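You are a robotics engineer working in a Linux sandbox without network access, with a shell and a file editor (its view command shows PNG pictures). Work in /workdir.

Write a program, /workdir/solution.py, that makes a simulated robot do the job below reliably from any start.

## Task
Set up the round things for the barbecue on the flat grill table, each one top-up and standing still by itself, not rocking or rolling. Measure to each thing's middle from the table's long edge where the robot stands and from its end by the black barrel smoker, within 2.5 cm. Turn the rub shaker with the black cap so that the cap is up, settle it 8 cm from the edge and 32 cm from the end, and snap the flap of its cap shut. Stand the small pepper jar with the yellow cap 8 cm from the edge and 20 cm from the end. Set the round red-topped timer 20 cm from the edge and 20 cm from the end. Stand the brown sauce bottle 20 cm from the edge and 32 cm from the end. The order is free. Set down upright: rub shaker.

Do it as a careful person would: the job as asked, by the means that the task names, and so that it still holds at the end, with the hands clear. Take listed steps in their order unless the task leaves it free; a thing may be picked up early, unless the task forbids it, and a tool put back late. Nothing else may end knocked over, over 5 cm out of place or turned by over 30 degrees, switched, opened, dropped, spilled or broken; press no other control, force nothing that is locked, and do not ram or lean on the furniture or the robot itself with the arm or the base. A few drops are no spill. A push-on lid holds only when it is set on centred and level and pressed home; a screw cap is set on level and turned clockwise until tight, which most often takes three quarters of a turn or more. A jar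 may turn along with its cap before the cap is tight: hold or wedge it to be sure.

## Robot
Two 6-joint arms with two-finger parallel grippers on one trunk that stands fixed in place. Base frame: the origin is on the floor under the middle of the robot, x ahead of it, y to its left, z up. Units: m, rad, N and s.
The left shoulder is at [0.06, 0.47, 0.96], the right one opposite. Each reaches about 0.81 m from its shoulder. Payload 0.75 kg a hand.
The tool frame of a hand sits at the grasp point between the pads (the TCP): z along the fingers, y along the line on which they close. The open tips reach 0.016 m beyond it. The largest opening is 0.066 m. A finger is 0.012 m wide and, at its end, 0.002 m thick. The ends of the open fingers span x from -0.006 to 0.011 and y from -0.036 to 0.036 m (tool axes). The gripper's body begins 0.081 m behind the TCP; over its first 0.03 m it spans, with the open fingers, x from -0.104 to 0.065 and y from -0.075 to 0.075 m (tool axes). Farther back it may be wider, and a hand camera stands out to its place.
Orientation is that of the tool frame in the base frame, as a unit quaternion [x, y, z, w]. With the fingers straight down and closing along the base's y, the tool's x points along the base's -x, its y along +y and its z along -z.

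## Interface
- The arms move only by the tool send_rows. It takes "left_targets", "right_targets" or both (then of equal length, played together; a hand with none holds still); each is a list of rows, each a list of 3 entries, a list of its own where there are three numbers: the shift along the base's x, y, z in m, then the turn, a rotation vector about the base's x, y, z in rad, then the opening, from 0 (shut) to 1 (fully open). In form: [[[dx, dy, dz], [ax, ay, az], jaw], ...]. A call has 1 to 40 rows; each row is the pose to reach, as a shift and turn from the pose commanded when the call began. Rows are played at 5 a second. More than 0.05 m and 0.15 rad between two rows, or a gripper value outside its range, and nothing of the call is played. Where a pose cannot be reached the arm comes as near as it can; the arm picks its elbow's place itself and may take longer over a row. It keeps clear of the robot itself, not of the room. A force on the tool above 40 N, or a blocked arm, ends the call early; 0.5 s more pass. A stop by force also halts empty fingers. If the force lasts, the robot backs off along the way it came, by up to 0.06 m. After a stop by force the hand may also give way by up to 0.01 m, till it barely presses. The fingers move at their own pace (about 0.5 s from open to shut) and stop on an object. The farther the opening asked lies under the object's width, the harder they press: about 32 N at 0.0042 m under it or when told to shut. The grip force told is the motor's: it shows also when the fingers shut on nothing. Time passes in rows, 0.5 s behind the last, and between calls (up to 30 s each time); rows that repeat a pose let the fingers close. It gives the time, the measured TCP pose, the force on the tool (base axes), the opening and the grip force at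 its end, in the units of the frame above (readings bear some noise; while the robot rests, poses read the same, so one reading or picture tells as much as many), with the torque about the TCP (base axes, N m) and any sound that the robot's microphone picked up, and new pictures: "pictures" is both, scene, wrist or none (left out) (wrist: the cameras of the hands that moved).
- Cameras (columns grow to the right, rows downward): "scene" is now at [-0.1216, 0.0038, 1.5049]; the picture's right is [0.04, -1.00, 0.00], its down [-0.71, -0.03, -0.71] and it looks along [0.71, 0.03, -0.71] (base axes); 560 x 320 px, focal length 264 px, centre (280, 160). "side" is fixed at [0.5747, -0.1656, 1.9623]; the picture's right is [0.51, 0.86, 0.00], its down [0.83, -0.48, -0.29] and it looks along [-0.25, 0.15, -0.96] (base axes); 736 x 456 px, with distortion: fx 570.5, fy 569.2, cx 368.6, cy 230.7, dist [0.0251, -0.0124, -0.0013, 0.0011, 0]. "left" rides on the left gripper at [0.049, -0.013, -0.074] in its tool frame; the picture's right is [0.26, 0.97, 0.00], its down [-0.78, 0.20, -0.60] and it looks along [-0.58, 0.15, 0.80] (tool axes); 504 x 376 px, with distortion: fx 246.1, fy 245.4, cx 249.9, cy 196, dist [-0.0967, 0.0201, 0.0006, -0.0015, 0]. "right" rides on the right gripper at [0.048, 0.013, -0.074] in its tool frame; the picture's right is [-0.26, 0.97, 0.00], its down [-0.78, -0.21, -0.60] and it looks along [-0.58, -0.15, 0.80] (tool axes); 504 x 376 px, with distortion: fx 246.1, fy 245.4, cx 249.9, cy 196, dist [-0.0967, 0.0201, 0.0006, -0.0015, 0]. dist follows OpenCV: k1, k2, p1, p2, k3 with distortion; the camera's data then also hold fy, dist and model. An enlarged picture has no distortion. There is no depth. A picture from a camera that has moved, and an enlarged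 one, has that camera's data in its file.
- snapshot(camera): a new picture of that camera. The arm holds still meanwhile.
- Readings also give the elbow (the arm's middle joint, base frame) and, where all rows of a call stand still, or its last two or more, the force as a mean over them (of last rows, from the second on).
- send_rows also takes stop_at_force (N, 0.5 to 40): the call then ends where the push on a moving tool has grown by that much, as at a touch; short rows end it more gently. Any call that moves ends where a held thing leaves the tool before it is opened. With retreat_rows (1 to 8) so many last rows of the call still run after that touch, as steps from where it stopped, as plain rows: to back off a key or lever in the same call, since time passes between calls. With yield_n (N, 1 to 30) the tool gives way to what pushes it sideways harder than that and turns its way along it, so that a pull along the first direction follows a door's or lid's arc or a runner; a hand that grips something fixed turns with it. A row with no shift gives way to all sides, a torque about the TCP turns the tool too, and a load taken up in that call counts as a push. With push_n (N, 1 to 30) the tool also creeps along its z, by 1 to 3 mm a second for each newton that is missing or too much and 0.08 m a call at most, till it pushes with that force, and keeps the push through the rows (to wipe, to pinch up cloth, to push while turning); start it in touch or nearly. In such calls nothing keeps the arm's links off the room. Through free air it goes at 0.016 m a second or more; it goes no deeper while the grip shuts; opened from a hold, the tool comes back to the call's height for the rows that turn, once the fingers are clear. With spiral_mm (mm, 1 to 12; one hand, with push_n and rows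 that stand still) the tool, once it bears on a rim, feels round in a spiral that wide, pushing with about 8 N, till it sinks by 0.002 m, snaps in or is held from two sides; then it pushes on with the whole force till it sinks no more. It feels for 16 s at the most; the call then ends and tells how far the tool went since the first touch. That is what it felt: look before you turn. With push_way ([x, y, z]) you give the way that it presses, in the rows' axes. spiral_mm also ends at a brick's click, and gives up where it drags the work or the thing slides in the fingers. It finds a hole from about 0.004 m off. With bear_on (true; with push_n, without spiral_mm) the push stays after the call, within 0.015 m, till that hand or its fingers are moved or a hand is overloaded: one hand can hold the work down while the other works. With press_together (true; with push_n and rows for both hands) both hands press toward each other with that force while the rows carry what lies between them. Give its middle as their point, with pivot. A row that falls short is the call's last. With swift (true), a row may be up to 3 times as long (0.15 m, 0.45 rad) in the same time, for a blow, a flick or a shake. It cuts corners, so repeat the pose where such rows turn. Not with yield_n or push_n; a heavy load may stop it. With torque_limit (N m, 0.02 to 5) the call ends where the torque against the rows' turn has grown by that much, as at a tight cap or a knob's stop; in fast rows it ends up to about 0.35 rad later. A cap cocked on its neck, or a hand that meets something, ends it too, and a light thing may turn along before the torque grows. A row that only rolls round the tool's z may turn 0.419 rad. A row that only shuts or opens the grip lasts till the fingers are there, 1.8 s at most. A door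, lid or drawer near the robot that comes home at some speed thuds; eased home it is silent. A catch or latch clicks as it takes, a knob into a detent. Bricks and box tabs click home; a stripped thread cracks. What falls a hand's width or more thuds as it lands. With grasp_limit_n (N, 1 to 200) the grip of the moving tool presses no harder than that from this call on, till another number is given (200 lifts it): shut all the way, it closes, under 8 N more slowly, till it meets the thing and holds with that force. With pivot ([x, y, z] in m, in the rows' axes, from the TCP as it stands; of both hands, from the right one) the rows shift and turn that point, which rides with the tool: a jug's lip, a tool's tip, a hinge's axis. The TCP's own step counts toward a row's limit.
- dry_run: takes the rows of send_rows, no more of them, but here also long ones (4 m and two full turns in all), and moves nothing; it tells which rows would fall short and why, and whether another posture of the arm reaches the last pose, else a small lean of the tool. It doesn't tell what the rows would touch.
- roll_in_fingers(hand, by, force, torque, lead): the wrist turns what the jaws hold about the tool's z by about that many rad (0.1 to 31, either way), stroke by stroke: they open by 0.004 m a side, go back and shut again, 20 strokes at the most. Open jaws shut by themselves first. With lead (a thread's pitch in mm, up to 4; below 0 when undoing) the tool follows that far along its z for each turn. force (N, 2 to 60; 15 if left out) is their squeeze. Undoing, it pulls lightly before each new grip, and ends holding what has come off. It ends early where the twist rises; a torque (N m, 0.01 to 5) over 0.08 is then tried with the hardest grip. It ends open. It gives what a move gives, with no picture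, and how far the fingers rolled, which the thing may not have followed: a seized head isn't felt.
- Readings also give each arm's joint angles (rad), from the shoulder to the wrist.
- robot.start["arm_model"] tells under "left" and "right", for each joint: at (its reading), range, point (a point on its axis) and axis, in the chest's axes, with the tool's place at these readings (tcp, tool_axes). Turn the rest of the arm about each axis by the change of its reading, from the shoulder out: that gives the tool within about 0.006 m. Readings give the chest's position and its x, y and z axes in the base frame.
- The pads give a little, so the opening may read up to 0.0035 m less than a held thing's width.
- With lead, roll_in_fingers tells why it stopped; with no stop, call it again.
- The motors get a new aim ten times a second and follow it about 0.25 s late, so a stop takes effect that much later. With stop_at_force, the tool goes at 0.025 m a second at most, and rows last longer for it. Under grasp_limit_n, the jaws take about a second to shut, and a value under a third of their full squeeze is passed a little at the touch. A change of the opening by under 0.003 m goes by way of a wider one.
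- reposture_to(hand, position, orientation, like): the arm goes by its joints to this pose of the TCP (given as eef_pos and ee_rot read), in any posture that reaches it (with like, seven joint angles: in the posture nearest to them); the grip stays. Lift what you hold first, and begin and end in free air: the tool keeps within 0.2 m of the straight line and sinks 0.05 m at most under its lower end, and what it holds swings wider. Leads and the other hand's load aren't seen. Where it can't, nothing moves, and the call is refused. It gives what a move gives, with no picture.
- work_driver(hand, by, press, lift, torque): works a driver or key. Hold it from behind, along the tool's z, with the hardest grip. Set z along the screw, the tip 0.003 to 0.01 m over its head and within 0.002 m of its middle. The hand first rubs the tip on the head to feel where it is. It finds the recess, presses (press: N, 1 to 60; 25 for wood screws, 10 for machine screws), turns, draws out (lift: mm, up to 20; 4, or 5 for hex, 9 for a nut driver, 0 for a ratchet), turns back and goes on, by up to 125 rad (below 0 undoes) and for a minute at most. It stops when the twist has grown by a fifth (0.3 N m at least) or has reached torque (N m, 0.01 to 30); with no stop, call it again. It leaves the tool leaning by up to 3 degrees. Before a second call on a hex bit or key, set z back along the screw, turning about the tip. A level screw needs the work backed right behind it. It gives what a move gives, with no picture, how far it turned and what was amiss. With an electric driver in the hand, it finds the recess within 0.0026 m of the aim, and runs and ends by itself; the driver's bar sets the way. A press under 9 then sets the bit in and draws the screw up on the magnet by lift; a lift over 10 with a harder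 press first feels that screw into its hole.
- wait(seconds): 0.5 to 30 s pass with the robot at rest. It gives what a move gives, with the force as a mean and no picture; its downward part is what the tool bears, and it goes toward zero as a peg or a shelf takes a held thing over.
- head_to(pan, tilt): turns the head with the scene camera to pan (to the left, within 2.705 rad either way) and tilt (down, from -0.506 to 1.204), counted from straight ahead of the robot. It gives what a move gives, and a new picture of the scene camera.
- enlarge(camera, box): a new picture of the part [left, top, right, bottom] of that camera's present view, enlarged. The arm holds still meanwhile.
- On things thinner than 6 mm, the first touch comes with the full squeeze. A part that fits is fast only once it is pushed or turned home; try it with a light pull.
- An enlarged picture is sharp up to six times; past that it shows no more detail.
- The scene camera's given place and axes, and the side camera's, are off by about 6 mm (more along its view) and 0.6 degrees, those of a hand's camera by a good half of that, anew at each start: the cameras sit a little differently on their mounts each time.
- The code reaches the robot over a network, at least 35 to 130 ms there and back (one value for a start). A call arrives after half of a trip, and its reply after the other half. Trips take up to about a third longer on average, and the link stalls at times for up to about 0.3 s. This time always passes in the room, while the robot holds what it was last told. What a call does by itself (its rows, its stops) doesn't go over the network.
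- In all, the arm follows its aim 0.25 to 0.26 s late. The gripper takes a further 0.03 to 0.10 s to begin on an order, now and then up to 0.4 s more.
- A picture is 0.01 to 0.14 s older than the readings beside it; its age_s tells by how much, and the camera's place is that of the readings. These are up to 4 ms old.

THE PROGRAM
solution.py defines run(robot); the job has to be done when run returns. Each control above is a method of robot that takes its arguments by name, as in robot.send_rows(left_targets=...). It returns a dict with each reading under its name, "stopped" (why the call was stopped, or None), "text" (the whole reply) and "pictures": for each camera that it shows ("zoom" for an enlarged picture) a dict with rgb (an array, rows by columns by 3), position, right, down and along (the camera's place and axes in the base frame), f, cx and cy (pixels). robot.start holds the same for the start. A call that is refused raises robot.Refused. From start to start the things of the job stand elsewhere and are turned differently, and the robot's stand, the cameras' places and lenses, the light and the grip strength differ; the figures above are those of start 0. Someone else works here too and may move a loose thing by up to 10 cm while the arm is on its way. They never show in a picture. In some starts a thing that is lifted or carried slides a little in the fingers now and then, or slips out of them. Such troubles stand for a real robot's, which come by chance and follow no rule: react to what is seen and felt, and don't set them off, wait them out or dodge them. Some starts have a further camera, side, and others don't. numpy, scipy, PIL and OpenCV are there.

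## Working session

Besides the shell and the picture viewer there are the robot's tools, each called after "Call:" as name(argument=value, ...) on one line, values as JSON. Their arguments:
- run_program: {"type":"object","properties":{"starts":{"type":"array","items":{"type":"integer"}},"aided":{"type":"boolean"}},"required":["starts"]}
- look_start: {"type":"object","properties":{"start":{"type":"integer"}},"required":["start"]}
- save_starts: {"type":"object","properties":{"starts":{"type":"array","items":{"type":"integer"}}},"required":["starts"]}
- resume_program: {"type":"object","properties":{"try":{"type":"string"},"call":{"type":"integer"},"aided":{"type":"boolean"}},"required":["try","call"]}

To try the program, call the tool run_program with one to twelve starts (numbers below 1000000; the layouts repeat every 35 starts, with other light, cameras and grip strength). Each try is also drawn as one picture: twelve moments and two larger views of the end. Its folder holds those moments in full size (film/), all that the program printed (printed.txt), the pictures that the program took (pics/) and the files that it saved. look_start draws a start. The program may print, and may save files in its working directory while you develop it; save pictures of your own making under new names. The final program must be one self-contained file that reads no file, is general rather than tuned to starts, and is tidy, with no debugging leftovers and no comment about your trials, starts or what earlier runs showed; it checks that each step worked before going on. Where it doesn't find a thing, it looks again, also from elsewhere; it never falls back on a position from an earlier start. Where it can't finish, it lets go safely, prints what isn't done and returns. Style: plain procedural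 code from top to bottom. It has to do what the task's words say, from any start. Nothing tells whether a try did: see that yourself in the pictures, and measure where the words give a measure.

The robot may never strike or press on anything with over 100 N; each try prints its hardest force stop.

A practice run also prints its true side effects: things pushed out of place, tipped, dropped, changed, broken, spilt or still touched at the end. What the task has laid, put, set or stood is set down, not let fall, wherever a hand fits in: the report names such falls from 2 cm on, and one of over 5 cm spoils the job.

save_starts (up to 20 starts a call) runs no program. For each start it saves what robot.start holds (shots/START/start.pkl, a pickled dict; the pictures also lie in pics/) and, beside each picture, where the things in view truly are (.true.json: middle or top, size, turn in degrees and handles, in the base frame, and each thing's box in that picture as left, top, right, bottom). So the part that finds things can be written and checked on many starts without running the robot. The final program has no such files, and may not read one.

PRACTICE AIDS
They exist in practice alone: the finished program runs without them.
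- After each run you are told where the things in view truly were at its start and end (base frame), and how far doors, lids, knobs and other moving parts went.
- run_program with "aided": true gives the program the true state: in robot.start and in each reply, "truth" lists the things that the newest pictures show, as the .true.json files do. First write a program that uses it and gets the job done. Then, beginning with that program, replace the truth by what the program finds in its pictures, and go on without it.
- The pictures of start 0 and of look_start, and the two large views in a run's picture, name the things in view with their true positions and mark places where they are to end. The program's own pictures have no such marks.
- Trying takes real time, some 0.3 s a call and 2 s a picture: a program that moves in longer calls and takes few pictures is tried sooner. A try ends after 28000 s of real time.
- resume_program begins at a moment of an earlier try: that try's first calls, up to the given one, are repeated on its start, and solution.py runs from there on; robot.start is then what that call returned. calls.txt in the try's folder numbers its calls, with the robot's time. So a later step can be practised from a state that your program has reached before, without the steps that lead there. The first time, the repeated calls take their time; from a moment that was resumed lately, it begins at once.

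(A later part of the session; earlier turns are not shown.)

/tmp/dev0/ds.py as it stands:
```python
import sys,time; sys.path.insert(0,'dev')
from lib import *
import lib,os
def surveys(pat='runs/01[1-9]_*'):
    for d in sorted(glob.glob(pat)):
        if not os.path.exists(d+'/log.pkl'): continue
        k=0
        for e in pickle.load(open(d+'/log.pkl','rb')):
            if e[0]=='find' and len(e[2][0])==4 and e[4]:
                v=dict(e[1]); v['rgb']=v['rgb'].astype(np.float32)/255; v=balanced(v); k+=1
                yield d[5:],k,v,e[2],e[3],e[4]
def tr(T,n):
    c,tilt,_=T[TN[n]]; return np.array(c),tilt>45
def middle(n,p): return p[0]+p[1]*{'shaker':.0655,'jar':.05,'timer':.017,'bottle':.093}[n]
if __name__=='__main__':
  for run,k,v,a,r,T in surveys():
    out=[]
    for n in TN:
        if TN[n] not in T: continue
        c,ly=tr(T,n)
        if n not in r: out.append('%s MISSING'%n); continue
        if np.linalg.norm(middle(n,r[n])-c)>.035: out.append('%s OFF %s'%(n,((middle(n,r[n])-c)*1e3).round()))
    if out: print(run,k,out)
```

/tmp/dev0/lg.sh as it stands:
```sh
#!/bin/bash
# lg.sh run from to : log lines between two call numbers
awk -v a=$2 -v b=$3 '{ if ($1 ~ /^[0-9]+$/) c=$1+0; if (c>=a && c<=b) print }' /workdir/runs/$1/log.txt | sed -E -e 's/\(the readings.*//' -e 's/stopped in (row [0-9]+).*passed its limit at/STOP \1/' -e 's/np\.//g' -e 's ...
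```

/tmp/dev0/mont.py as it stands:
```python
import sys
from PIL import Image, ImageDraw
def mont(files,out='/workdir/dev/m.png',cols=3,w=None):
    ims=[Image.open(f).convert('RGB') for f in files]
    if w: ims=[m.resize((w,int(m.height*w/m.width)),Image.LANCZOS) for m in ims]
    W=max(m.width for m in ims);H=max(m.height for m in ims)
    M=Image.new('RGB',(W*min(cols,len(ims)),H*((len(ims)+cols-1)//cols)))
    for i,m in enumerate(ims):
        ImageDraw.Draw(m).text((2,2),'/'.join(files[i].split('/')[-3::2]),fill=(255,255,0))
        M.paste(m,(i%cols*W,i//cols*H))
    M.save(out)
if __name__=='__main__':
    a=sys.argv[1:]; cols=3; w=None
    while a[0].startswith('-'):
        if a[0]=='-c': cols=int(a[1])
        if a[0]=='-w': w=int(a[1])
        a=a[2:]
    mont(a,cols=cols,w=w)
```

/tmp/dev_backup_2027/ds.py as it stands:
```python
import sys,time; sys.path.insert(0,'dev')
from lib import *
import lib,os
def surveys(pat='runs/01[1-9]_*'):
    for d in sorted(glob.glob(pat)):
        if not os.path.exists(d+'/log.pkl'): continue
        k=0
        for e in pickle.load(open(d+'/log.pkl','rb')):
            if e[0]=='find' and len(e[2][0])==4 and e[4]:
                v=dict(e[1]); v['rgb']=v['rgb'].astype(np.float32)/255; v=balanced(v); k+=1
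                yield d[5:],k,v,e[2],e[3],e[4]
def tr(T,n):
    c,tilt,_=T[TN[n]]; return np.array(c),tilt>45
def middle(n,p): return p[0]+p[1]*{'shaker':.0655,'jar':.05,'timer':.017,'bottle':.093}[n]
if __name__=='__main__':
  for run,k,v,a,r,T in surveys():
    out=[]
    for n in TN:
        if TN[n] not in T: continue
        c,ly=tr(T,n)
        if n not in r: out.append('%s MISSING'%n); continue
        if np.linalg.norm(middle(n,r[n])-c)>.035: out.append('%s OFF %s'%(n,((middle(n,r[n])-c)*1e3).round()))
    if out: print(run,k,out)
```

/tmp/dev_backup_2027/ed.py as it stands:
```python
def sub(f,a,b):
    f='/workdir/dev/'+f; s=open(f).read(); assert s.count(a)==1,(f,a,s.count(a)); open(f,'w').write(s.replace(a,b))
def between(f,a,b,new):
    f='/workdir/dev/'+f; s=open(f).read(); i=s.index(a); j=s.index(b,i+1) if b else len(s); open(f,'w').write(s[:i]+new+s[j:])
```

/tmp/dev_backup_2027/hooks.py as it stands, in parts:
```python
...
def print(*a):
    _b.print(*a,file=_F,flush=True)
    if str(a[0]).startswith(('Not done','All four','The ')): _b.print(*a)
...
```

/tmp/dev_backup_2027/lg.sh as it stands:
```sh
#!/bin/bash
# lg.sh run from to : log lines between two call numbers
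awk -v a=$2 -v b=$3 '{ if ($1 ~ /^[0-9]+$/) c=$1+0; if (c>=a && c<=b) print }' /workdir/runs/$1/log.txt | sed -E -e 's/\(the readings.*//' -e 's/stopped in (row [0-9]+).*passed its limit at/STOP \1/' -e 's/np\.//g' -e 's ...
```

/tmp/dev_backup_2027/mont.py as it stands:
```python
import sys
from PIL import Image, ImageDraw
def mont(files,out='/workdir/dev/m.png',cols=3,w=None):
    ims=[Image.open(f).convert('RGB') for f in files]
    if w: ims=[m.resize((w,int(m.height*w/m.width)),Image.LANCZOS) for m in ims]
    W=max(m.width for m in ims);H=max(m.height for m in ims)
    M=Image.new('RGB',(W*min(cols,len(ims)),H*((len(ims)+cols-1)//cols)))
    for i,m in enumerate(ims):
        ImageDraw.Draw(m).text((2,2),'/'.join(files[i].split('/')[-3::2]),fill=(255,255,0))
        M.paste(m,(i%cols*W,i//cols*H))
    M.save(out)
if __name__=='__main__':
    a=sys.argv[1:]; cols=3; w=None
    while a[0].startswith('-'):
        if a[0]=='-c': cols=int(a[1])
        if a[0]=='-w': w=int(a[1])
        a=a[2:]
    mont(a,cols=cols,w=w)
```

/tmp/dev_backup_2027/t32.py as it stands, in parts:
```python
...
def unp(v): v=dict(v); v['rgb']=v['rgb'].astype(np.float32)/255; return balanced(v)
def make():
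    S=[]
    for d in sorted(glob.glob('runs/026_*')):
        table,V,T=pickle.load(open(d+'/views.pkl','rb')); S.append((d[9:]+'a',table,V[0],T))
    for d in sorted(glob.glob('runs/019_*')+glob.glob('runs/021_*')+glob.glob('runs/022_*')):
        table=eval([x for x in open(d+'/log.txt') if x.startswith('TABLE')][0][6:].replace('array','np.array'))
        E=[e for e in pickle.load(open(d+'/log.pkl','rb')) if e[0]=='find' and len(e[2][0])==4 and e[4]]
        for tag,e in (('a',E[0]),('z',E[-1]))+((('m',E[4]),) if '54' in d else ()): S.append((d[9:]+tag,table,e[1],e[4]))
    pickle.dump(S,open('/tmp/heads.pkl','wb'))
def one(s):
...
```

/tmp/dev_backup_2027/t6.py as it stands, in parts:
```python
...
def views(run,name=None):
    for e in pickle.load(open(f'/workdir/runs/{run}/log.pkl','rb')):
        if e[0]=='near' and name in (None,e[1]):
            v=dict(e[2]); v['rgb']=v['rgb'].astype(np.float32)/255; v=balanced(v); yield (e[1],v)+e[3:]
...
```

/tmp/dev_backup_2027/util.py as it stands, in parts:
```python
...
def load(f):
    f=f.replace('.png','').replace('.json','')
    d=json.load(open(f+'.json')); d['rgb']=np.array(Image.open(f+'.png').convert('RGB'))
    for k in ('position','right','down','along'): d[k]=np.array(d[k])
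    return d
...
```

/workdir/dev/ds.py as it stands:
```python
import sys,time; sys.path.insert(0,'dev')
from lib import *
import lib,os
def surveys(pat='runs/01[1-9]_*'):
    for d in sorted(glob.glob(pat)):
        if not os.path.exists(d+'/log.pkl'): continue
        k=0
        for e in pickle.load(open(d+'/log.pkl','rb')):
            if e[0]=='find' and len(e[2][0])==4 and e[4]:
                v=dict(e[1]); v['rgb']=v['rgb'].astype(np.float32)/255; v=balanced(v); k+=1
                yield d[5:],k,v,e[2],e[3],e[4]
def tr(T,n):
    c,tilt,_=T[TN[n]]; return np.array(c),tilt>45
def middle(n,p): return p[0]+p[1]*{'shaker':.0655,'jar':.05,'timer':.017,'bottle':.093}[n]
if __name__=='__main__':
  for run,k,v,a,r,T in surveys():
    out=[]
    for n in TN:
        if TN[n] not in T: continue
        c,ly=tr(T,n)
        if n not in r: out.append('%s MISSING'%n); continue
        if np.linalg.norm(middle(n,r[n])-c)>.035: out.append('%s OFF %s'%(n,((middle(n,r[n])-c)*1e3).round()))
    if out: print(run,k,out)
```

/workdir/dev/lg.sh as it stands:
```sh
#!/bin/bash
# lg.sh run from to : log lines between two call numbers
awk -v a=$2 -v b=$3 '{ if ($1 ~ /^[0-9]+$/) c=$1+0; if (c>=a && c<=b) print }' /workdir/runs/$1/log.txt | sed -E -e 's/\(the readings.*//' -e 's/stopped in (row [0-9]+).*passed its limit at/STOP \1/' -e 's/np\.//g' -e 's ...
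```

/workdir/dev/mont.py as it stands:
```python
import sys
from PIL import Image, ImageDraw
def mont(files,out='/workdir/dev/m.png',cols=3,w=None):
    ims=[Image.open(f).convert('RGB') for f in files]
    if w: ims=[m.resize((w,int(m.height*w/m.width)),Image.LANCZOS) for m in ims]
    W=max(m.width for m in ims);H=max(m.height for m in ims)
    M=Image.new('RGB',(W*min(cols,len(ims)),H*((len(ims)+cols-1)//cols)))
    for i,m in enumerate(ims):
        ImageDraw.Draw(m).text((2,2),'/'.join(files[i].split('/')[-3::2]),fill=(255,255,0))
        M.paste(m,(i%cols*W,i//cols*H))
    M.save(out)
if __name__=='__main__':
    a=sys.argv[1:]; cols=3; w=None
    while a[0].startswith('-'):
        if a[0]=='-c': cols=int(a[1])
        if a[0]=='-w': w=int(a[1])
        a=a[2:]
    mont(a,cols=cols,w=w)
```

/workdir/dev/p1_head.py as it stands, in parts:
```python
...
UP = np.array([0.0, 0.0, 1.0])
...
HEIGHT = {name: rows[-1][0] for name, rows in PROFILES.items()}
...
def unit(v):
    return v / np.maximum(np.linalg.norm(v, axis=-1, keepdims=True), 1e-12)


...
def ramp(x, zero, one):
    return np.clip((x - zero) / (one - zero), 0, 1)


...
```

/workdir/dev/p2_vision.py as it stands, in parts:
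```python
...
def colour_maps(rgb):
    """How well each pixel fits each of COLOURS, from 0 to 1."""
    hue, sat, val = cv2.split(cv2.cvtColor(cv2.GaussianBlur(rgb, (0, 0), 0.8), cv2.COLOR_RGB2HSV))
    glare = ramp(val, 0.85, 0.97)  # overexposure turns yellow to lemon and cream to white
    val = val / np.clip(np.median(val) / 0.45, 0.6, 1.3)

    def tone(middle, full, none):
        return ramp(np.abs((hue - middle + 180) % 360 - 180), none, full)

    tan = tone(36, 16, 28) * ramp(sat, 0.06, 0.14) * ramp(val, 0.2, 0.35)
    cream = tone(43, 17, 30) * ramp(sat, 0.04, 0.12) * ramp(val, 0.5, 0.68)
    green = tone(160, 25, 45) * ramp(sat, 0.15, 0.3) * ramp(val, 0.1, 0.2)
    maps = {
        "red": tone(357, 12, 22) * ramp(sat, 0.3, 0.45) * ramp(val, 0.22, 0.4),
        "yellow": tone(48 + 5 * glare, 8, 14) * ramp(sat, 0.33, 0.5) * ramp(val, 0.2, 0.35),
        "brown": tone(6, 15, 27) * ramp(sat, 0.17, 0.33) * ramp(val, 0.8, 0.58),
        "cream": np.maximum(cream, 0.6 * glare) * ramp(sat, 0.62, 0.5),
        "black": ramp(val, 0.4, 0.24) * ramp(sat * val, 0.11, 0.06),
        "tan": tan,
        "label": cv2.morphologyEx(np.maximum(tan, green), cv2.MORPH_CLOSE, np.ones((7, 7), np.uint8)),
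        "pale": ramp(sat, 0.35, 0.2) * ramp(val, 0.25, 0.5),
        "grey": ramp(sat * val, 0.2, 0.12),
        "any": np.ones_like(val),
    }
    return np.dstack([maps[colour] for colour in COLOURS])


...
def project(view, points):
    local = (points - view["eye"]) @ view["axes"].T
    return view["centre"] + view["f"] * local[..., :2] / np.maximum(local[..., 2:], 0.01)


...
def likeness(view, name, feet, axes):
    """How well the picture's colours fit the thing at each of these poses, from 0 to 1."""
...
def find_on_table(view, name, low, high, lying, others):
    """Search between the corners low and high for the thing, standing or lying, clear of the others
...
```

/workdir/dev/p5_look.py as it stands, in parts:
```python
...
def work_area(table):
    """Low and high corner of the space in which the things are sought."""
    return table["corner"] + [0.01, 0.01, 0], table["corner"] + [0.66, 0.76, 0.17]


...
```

```bash
cd /workdir; dev/lg.sh 027_start54 165 179 | grep -E 'TRUTH|SHIFTED|PLAN' | cut -c1-160; echo; dev/lg.sh 027_start54 222 264 | grep -v -E 'merged|find' | cut -c1-170; python3 - <<'E'
import pickle,glob
s=pickle.load(open(glob.glob('/workdir/shots/*/start.pkl')[0],'rb'))
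for j in s['arm_model']['right']['joints'] if 'joints' in s['arm_model']['right'] else []: print(j)
print(s['arm_model']['right'].keys())
E
```

```text
PLAN timer/l c4.8 sl0.68 az-60>-90 [0.3138 -0.1806 0.8 ]
 TRUTH kitchen timer ((0.594, 0.08, 0.817), 0
SHIFTED {'timer': (([0.6823, 0.0708, 0.8 ]), ([0.0003, 0.0001, 1. ]))}
PLAN jar/l c2.4 sl0.55 az-90>-90 [0.5817 0.2637 0.8 ]

222 mv r [0.3024 -0.4724 1.1604] err [2.1 -2.4 2.4] lat -2.4 0.4deg F [-1.3, 0.8, -0.6] w 0.0659 
222 SURVEY {'bottle': ([-2.2, -2.8], True_), 'timer': ([250.3, 139.2], True_), 'shaker': ([148.3, 247.9], False_), 'jar': ([226.9, 350.8], True_)}
PLAN timer/l c17.2 sl0.68 az-40>-90 [0.3138 -0.1806 0.8 ]
223 mv l [0.5932 0.1385 0.9029] err [-5.7 -2. -11.1] lat -5.2 0.5deg F [2.6, 1.3, 2.7] w 0.0659 
225 near timer 0.22 vs expected [-27.5 -8.7 -12.9] axis [0.014 0.023 1. ]
TAKE None
226 mv l [0.5564 0.1736 0.942 ] err [1.4 2.5 -2.1] lat 2.8 0.5deg F [15.9, -8.1, -5.8] w 0.0659 
227 mv l [0.3034 0.4676 1.1715] err [3.1 -2.4 13.5] lat -2.4 1.1deg F [1.1, -1.2, 5.8] w 0.0659 
231 mv l [0.3539 0.2627 1.1168] err [-1.1 -1. -3.2] lat -1.4 0.4deg F [1.3, -0.4, 7.1] w 0.0659 
233 mv l [0.3004 0.4725 1.1623] err [0.1 2.5 4.3] lat 2.5 0.5deg F [-7.4, -1.8, -9.1] w 0.0659 
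234 mv r [0.2942 -0.1967 1.1179] err [-2.9 2.4 -2.1] lat 3.7 0.4deg F [0.4, -1.2, 5.6] w 0.0659 
236 mv r [0.3018 -0.4731 1.1609] err [1.5 -3.1 2.9] lat -3.1 0.4deg F [-8.8, 1.5, -9.5] w 0.0659 
236 SURVEY {'bottle': ([-2.4, -2.8], True_), 'shaker': ([148.2, 247.9], False_), 'timer': ([250.4, 141.1], True_), 'jar': ([226.9, 350.9], True_)}
PLAN timer/l c19.7 sl0.68 az-40>-40 [0.3679 -0.1248 0.8 ]
237 mv l [0.5928 0.1406 0.9009] err [-6.2 -1.8 -13.1] lat -5.4 0.9deg F [0.0, 1.2, 4.0] w 0.0659 
239 near timer 0.23 vs expected [-25.1 -16.3 -16. ] axis [0.016 0.007 1. ]
TAKE None
240 mv l [0.5577 0.1745 0.9408] err [2.8 1.2 -1.6] lat 2.7 0.3deg F [16.4, -9.0, -5.3] w 0.0659 
241 mv l [0.3034 0.4696 1.1713] err [3.1 -0.4 13.3] lat -0.4 0.9deg F [1.7, -0.4, 5.5] w 0.0659 
245 mv l [0.3538 0.2617 1.1164] err [-1.2 -2. -3.6] lat -2.3 0.6deg F [1.0, -0.2, 6.4] w 0.0659 
247 mv l [0.3012 0.4734 1.1635] err [0.9 3.4 5.5] lat 3.4 0.7deg F [-6.3, -1.1, -5.0] w 0.0659 
248 mv r [0.2925 -0.1971 1.1141] err [-4.6 2. -5.9] lat 4.7 0.6deg F [-4.8, -6.0, -2.6] w 0.0659 
250 mv r [0.3049 -0.4712 1.1643] err [4.6 -1.2 6.3] lat -1.2 0.7deg F [-6.3, 0.8, -6.3] w 0.0659 
250 SURVEY {'bottle': ([-2.3, -2.8], True_), 'shaker': ([148.2, 247.9], False_), 'timer': ([250.3, 142.2], True_), 'jar': ([226.9, 350.9], True_)}
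PLAN timer/l c20.9 sl0.68 az-40>-40 [0.3679 -0.1248 0.8 ]
251 mv l [0.5933 0.1429 0.9025] err [-5.6 -0.5 -11.5] lat -3.9 0.7deg F [4.6, -0.2, 4.5] w 0.0659 
253 near timer 0.23 vs expected [-28.6 -29.5 -14.5] axis [0.027 -0.009 1. ]
TAKE None
254 mv l [0.5567 0.1764 0.9414] err [1.5 0.8 -2.4] lat 1.6 0.6deg F [15.5, -8.4, -5.5] w 0.0659 
255 mv l [0.3053 0.4702 1.1717] err [5. 0.2 13.7] lat 0.2 1.0deg F [-2.1, 0.2, 1.2] w 0.0659 
259 mv l [0.3524 0.2606 1.1183] err [-2.6 -3.1 -1.7] lat -4.0 0.4deg F [1.6, -1.0, 6.8] w 0.0659 
261 mv l [0.3004 0.4718 1.1601] err [0.1 1.8 2.1] lat 1.8 0.5deg F [-8.9, -1.8, -10.6] w 0.0659 
262 mv r [0.2926 -0.1952 1.119 ] err [-4.5 3.9 -1. ] lat 5.9 0.5deg F [-0.4, -0.4, 5.0] w 0.0659 
264 mv r [0.3018 -0.4736 1.1564] err [1.5 -3.6 -1.6] lat -3.6 0.6deg F [-5.1, 0.7, -4.8] w 0.0659 
264 SURVEY {'bottle': ([-2.3, -2.8], True_), 'shaker': ([148.2, 247.8], False_), 'timer': ([158.2, 143.4], True_), 'jar': ([226.9, 350.9], True_)}
PLAN timer/l c5.5 sl0.68 az-50>-50 [0.3679 -0.1248 0.8 ]
dict_keys(['at', 'range', 'point', 'axis', 'slides', 'tcp', 'tool_axes'])
```

```bash
cd /workdir; dev/lg.sh 027_start54 165 266 | grep -E 'find' | cut -c1-160; ls runs/027_start54/dbg_2[2-3]*; python3 dev/mont.py -c 3 -w 560 runs/027_start54/dbg_222_*.jpg runs/027_start54/dbg_22[5-9]*.jpg runs/027_start54/dbg_23[0-6]*.jpg | tail -1; python3 - <<'E'
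import pickle,glob
s=pickle.load(open(glob.glob('/workdir/shots/*/start.pkl')[0],'rb'))
print(s['arm_model']['right']['range'])
E
```

```text
165 find jar 0.54 jar~ 0.49
165 find jar 0.00
167 find jar 0.00 jar~ 0.00
171 find jar 0.00 jar~ 0.00
171 find timer 0.44 timer~ 0.40
174 find bottle 0.53 jar 0.00 jar~ 0.00 timer 0.44 timer~ 0.39 shaker 0.32 shaker~ 0.66
175 find jar 0.41 jar~ 0.50 timer 0.51 timer~ 0.44
176 find timer 0.42 jar 0.00 jar~ 0.00
179 find jar 0.56
179 find jar 0.00
181 find jar 0.00 jar~ 0.00
184 find jar 0.00 jar~ 0.00
187 find jar 0.22 jar~ 0.42
214 find bottle 0.54 jar 0.39 jar~ 0.52 timer 0.42 timer~ 0.39 shaker 0.24 shaker~ 0.66
215 find jar 0.40 jar~ 0.54
216 find jar 0.00 jar~ 0.00
219 find jar 0.42 jar~ 0.43
222 find jar 0.45 jar~ 0.53
222 find jar 0.39 jar~ 0.52
222 find jar 0.40 jar~ 0.54
222 find jar 0.00 jar~ 0.00
222 find jar 0.42 jar~ 0.43
222 find jar 0.39
228 find bottle 0.53 jar 0.38 jar~ 0.52 timer 0.43 timer~ 0.39 shaker 0.25 shaker~ 0.66
229 find jar 0.41 jar~ 0.53 timer 0.51 timer~ 0.44
230 find timer 0.43 jar 0.00 jar~ 0.00
233 find jar 0.42 jar~ 0.45
236 find jar 0.47 jar~ 0.50
236 find jar 0.38 jar~ 0.52
236 find jar 0.38
242 find bottle 0.53 jar 0.38 jar~ 0.53 timer 0.43 timer~ 0.40 shaker 0.26 shaker~ 0.66
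243 find jar 0.41 jar~ 0.52 timer 0.51 timer~ 0.44
244 find timer 0.43 jar 0.00 jar~ 0.00
247 find jar 0.43 jar~ 0.43
250 find jar 0.45 jar~ 0.54
250 find jar 0.38 jar~ 0.53
250 find jar 0.38
256 find bottle 0.53 jar 0.38 jar~ 0.52 timer 0.44 timer~ 0.39 shaker 0.24 shaker~ 0.66
257 find jar 0.40 jar~ 0.50 timer 0.51 timer~ 0.44
258 find jar 0.00 jar~ 0.00 timer 0.60
261 find timer 0.31 jar 0.41 jar~ 0.42
264 find jar 0.45 jar~ 0.52
264 find jar 0.38 jar~ 0.52
264 find jar 0.38
266 find timer 0.44 timer~ 0.41
runs/027_start54/dbg_222_39.jpg
runs/027_start54/dbg_222_40.jpg
runs/027_start54/dbg_222_41.jpg
runs/027_start54/dbg_222_42.jpg
runs/027_start54/dbg_222_43.jpg
runs/027_start54/dbg_222_44.jpg
runs/027_start54/dbg_225_45.jpg
runs/027_start54/dbg_228_46.jpg
runs/027_start54/dbg_229_47.jpg
runs/027_start54/dbg_230_48.jpg
runs/027_start54/dbg_233_49.jpg
runs/027_start54/dbg_236_50.jpg
runs/027_start54/dbg_236_51.jpg
runs/027_start54/dbg_236_52.jpg
runs/027_start54/dbg_239_53.jpg
[[-3.05433, 3.05433], [-1.81514, 1.22173], [0.0, 0.0], [0.03491, 3.10669], [-3.05433, 3.05433], [-1.8326, 2.19911], [-3.05433, 3.05433]]
```

View /workdir/dev/m.png

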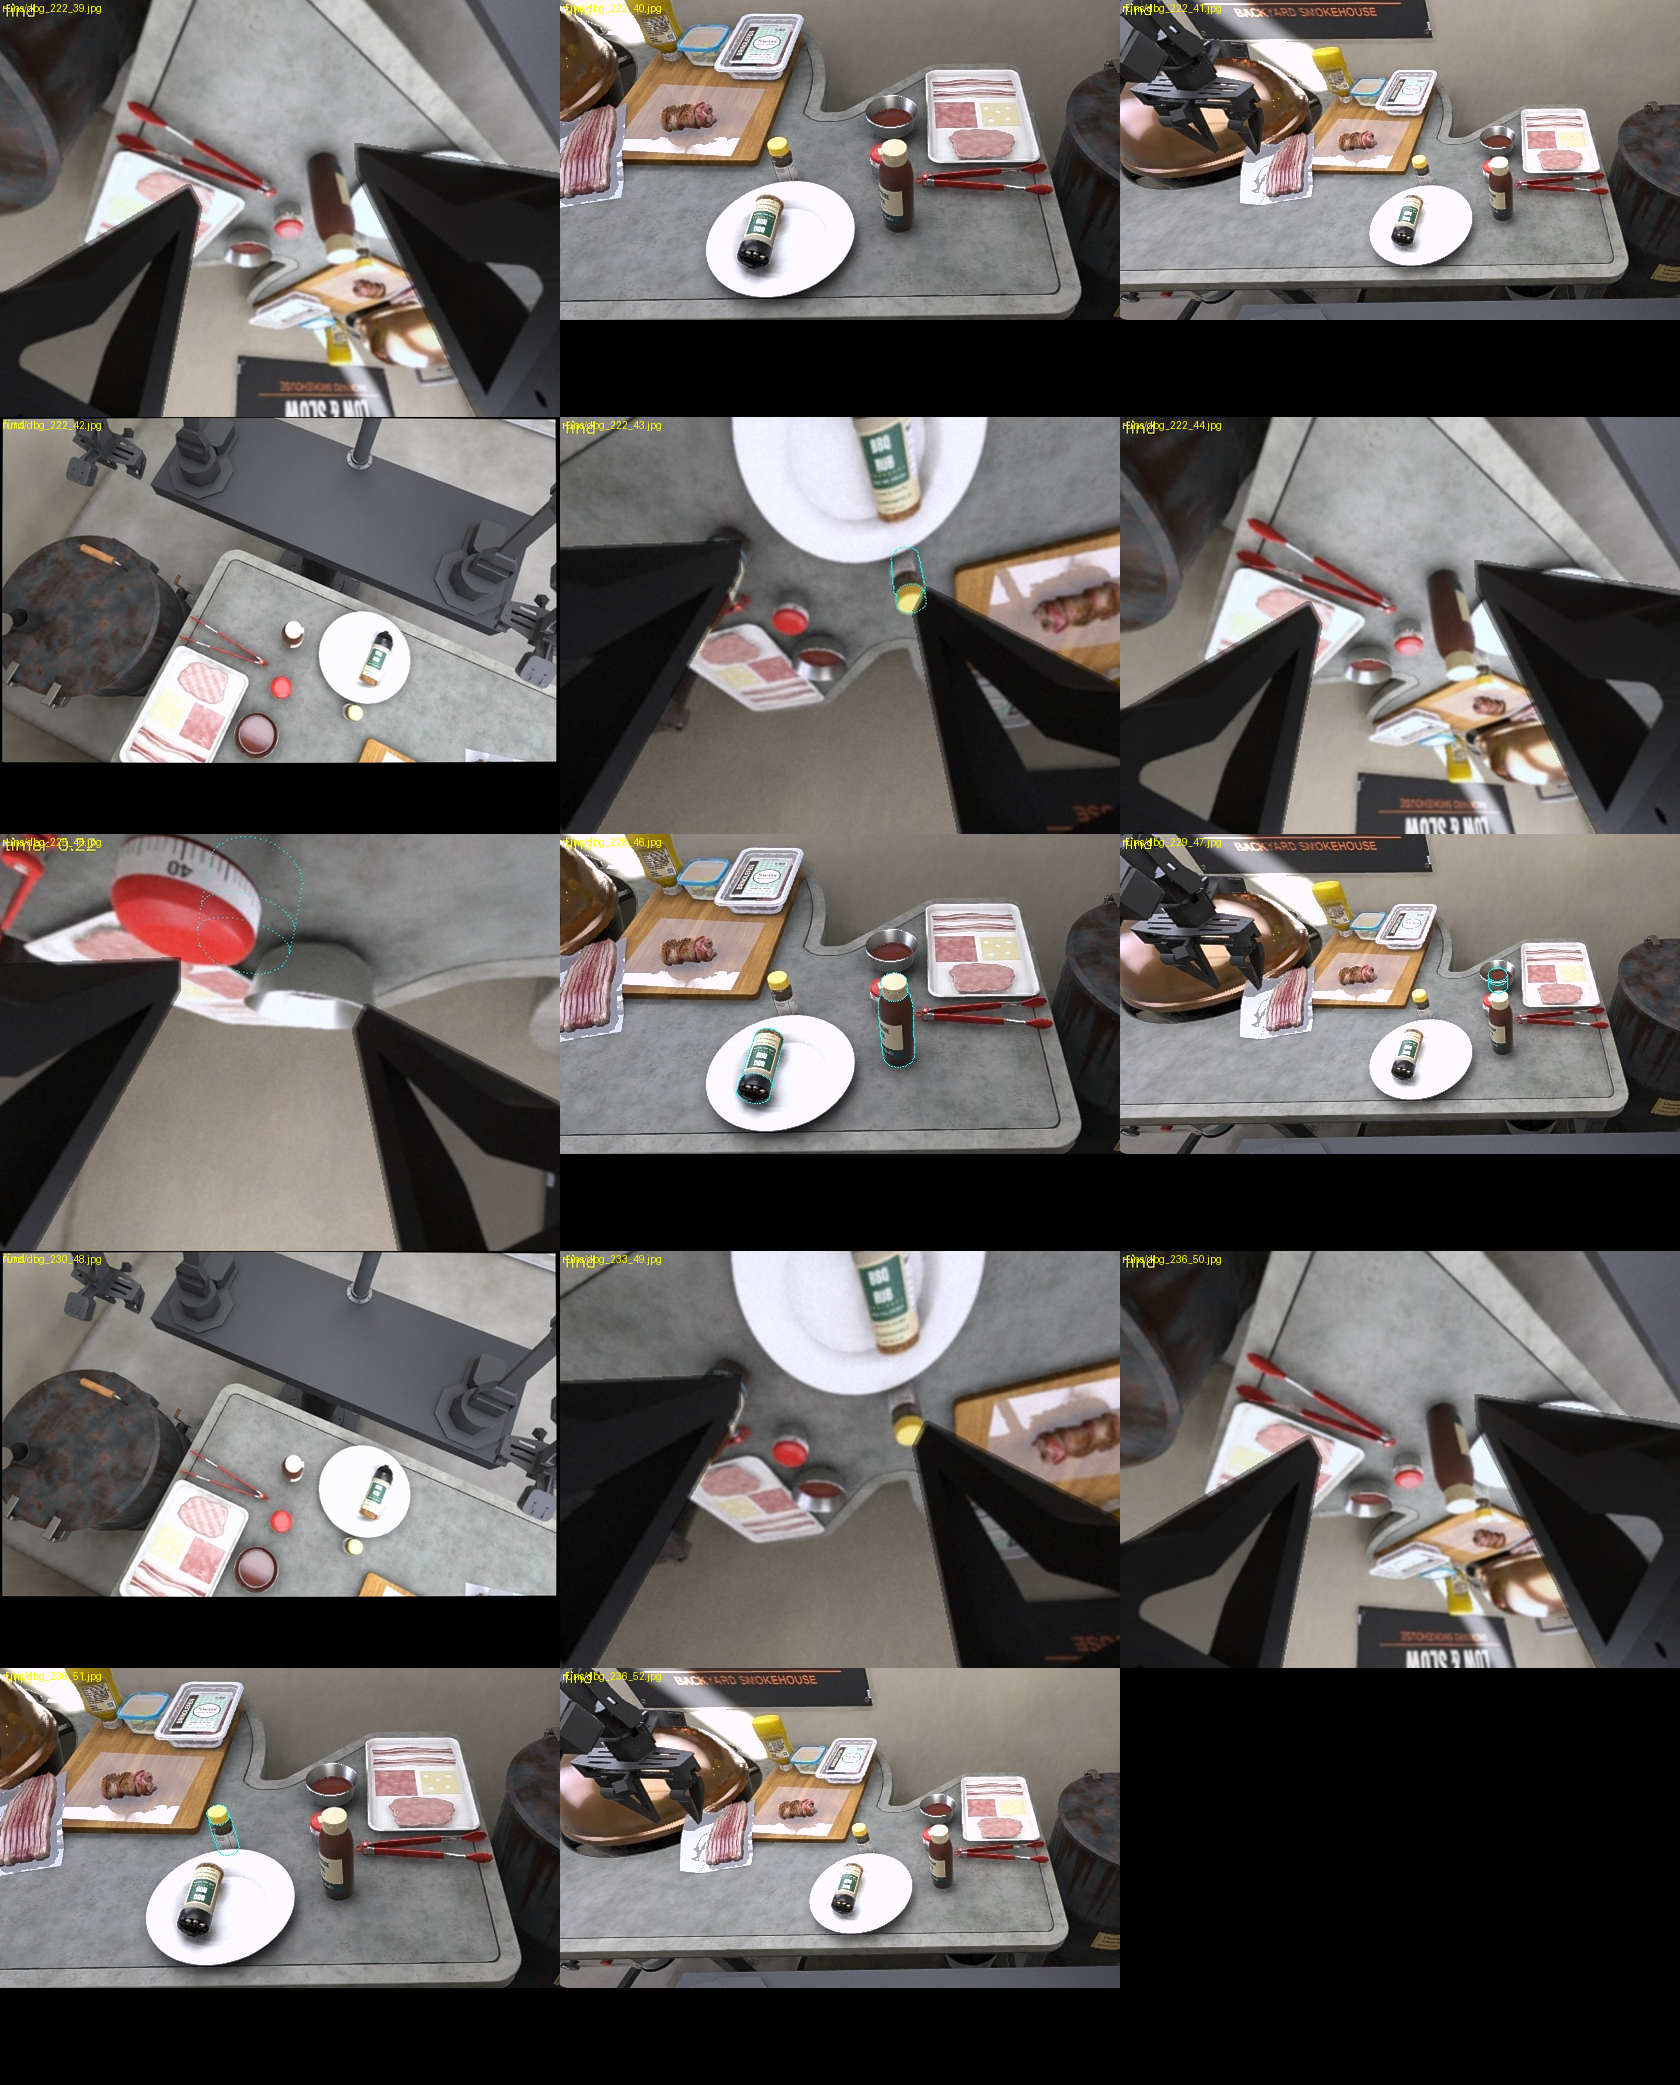

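```bash
cd /workdir; export OMP_NUM_THREADS=1 OPENBLAS_NUM_THREADS=1; cat > dev/t38.py <<'E'
from t32 import *
E=[e for e in pickle.load(open('runs/027_start54/log.pkl','rb')) if e[0]=='find' and len(e[2][0])==4 and e[4]]
S=pickle.load(open('/tmp/heads.pkl','rb'))
table=eval([x for x in open('runs/027_start54/log.txt') if x.startswith('TABLE')][0][6:].replace('array','np.array'))
if not any(s[0].endswith('54b') for s in S):
    S.append(('start54b',table,E[-5][1],E[-5][4])); pickle.dump(S,open('/tmp/heads.pkl','wb'))
v=unp(E[-5][1]); T=E[-5][4]; c,_=tr(T,'jar'); print(c)
s,f,a=find_on_table(v,'jar',c-.05,c+.05,False,{}); print(s,f,likeness(v,'jar',f[None],a[None]))
hsv=cv2.cvtColor(cv2.GaussianBlur(v['rgb'],(0,0),.8),cv2.COLOR_RGB2HSV); front=unit((v['eye']-f)*[1,1,0])
for nm,p in (('top',f+.103*UP),('side',f+.093*UP+.019*front),('behind',f+.103*UP-.04*front),('left',f+.093*UP+.028*np.cross(UP,front)),('right',f+.093*UP-.028*np.cross(UP,front))):
    u,w=project(v,p).round().astype(int); print(nm,hsv[w,u].round(2),v['colours'][w,u,1].round(2))
# all scenes: cap top and timer top, sauce
A=[];B=[]
for tag,table,v,T in S:
    v=unp(v); hsv=cv2.cvtColor(cv2.GaussianBlur(v['rgb'],(0,0),.8),cv2.COLOR_RGB2HSV); k=np.clip(np.median(hsv[...,2])/.45,.6,1.3)
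    for n,L in (('jar',A),('timer',B)):
        c,ly=tr(T,n)
        if ly: continue
        s,f,a=find_on_table(v,n,c-.04,c+.04,False,{}); u,w=project(v,f+HEIGHT[n]*UP).round().astype(int); h=hsv[w,u]; L.append([(h[0]+180)%360-180,h[1],h[2],h[2]/k])
print(np.percentile(A,[0,5,50,95,100],axis=0).round(2)); print(np.percentile(B,[0,5,50,95,100],axis=0).round(2))
E
timeout 300 python3 dev/t38.py
```

```text
[0.574 0.281 0.85 ]
0.3817062525102354 [0.5389 0.2803 0.8   ] [0.5622]
top [56.99  0.34  0.99] 0.04
side [42.85  0.71  0.74] 1.0
behind [34.77  0.09  0.34] 0.0
left [207.36   0.03   0.57] 0.0
right [27.67  0.35  0.27] 0.0
[[46.15  0.34  0.78  0.84]
 [46.43  0.47  0.84  0.87]
 [48.21  0.72  0.92  0.96]
 [56.94  0.79  0.99  1.05]
 [57.77  0.81  0.99  1.07]]
[[-5.86  0.52  0.6   0.72]
 [-5.17  0.53  0.65  0.73]
 [-0.04  0.71  0.74  0.77]
 [ 1.17  0.78  0.87  0.82]
 [ 1.53  0.79  0.9   0.83]]
```

```bash
cd /workdir/dev; python3 - <<'E'
from ed import *
sub('p2_vision.py','''ramp(sat, 0.33, 0.5) * ramp(val, 0.2, 0.35)''','''ramp(sat + 0.13 * glare, 0.33, 0.5) * ramp(val, 0.2, 0.35)''')
sub('p2_vision.py','''ramp(sat, 0.3, 0.45) * ramp(val, 0.22, 0.4)''','''ramp(sat, 0.3, 0.45) * ramp(val, 0.3, 0.55)''')
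E
cat > t39.py <<'E'
# every view of the survey-only runs: score at the true place, and best score elsewhere
from t32 import *
def one(d):
    table,V,T=pickle.load(open(d+'/views.pkl','rb')); low,high=work_area(table); high=high+[.1,.3,0]; out=[]
    kinds=['zoom','wide']+(['side'] if len(V)==5 else [])+['left','right']
    for k,v in zip(kinds,V):
        v=unp(v); P={}; sc={}
        for n in TN:
            c,ly=tr(T,n); s,f,a=find_on_table(v,n,c-.05,c+.05,ly,{}); sc[n]=s
            P[n]=(f,a) if s>.3 else ((c-[-.065,0,0],np.array([-1.,0,0])) if ly else (np.array([c[0],c[1],.8]),UP))
        for n in TN: out.append((k,n,sc[n],find_on_table(v,n,low,high,False,P)[0],d[14:]))
    return out
if __name__=='__main__':
    with Pool(2) as p: R=sum(p.map(one,sorted(glob.glob('runs/026_*')),1),[])
    for k in ('zoom','wide','side','left','right'):
        for n in TN:
            A=np.array([r[2:4] for r in R if r[:2]==(k,n)]); print(k,n,'true',np.sort(A[:,0]).round(2),'phantom',np.sort(A[:,1])[-3:].round(2))
E
cd ..; export OMP_NUM_THREADS=1 OPENBLAS_NUM_THREADS=1; time timeout 560 python3 dev/t39.py
```

```text
zoom shaker true [0.59 0.63 0.66 0.67 0.67 0.67 0.68 0.68 0.69 0.69 0.71 0.72] phantom [0.33 0.33 0.34]
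zoom jar true [0.55 0.6  0.61 0.61 0.61 0.61 0.61 0.61 0.61 0.62 0.62 0.62] phantom [0.36 0.37 0.39]
zoom timer true [0.59 0.61 0.64 0.65 0.65 0.65 0.65 0.66 0.66 0.66 0.66 0.67] phantom [0.35 0.37 0.38]
zoom bottle true [0.51 0.54 0.56 0.57 0.58 0.6  0.61 0.61 0.61 0.62 0.63 0.66] phantom [0.32 0.32 0.32]
wide shaker true [0.57 0.58 0.59 0.59 0.6  0.6  0.61 0.61 0.62 0.64 0.64 0.67] phantom [0.35 0.36 0.36]
wide jar true [0.46 0.51 0.55 0.59 0.59 0.6  0.6  0.61 0.61 0.61 0.61 0.61] phantom [0.43 0.43 0.44]
wide timer true [0.6  0.62 0.65 0.65 0.66 0.66 0.66 0.66 0.67 0.67 0.67 0.68] phantom [0.38 0.39 0.41]
wide bottle true [0.51 0.52 0.52 0.54 0.55 0.56 0.59 0.61 0.62 0.63 0.63 0.63] phantom [0.35 0.36 0.36]
side shaker true [0.45 0.48 0.49 0.5  0.5  0.56 0.56 0.59 0.59 0.62 0.62 0.63] phantom [0.43 0.44 0.45]
side jar true [0.   0.28 0.39 0.4  0.45 0.55 0.55 0.56 0.57 0.57 0.59 0.6 ] phantom [0.32 0.32 0.33]
side timer true [0.56 0.56 0.57 0.57 0.58 0.58 0.61 0.62 0.63 0.65 0.66 0.66] phantom [0.37 0.39 0.42]
side bottle true [0.5  0.51 0.53 0.54 0.54 0.57 0.57 0.59 0.59 0.59 0.59 0.59] phantom [0.31 0.34 0.41]
left shaker true [0.   0.   0.   0.4  0.43 0.53 0.57 0.58 0.59 0.6  0.61 0.63] phantom [0.27 0.28 0.28]
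left jar true [0.51 0.55 0.55 0.55 0.56 0.58 0.58 0.58 0.58 0.58 0.59 0.6 ] phantom [0.32 0.34 0.35]
left timer true [0.61 0.61 0.62 0.62 0.62 0.62 0.63 0.63 0.64 0.64 0.64 0.66] phantom [0.32 0.32 0.33]
left bottle true [0.27 0.36 0.49 0.5  0.51 0.52 0.53 0.54 0.55 0.59 0.59 0.63] phantom [0.4  0.41 0.44]
right shaker true [0.   0.   0.   0.   0.   0.   0.24 0.37 0.39 0.5  0.55 0.59] phantom [0.35 0.36 0.37]
right jar true [0.35 0.36 0.36 0.37 0.4  0.41 0.42 0.45 0.48 0.56 0.56 0.59] phantom [0.46 0.46 0.47]
right timer true [0.41 0.54 0.55 0.55 0.55 0.56 0.58 0.59 0.6  0.61 0.61 0.61] phantom [0.34 0.35 0.36]
right bottle true [0.38 0.45 0.49 0.51 0.52 0.53 0.53 0.54 0.54 0.55 0.55 0.56] phantom [0.42 0.5  0.53]
real	0m45.762s
user	1m29.035s
sys	0m0.363s
```

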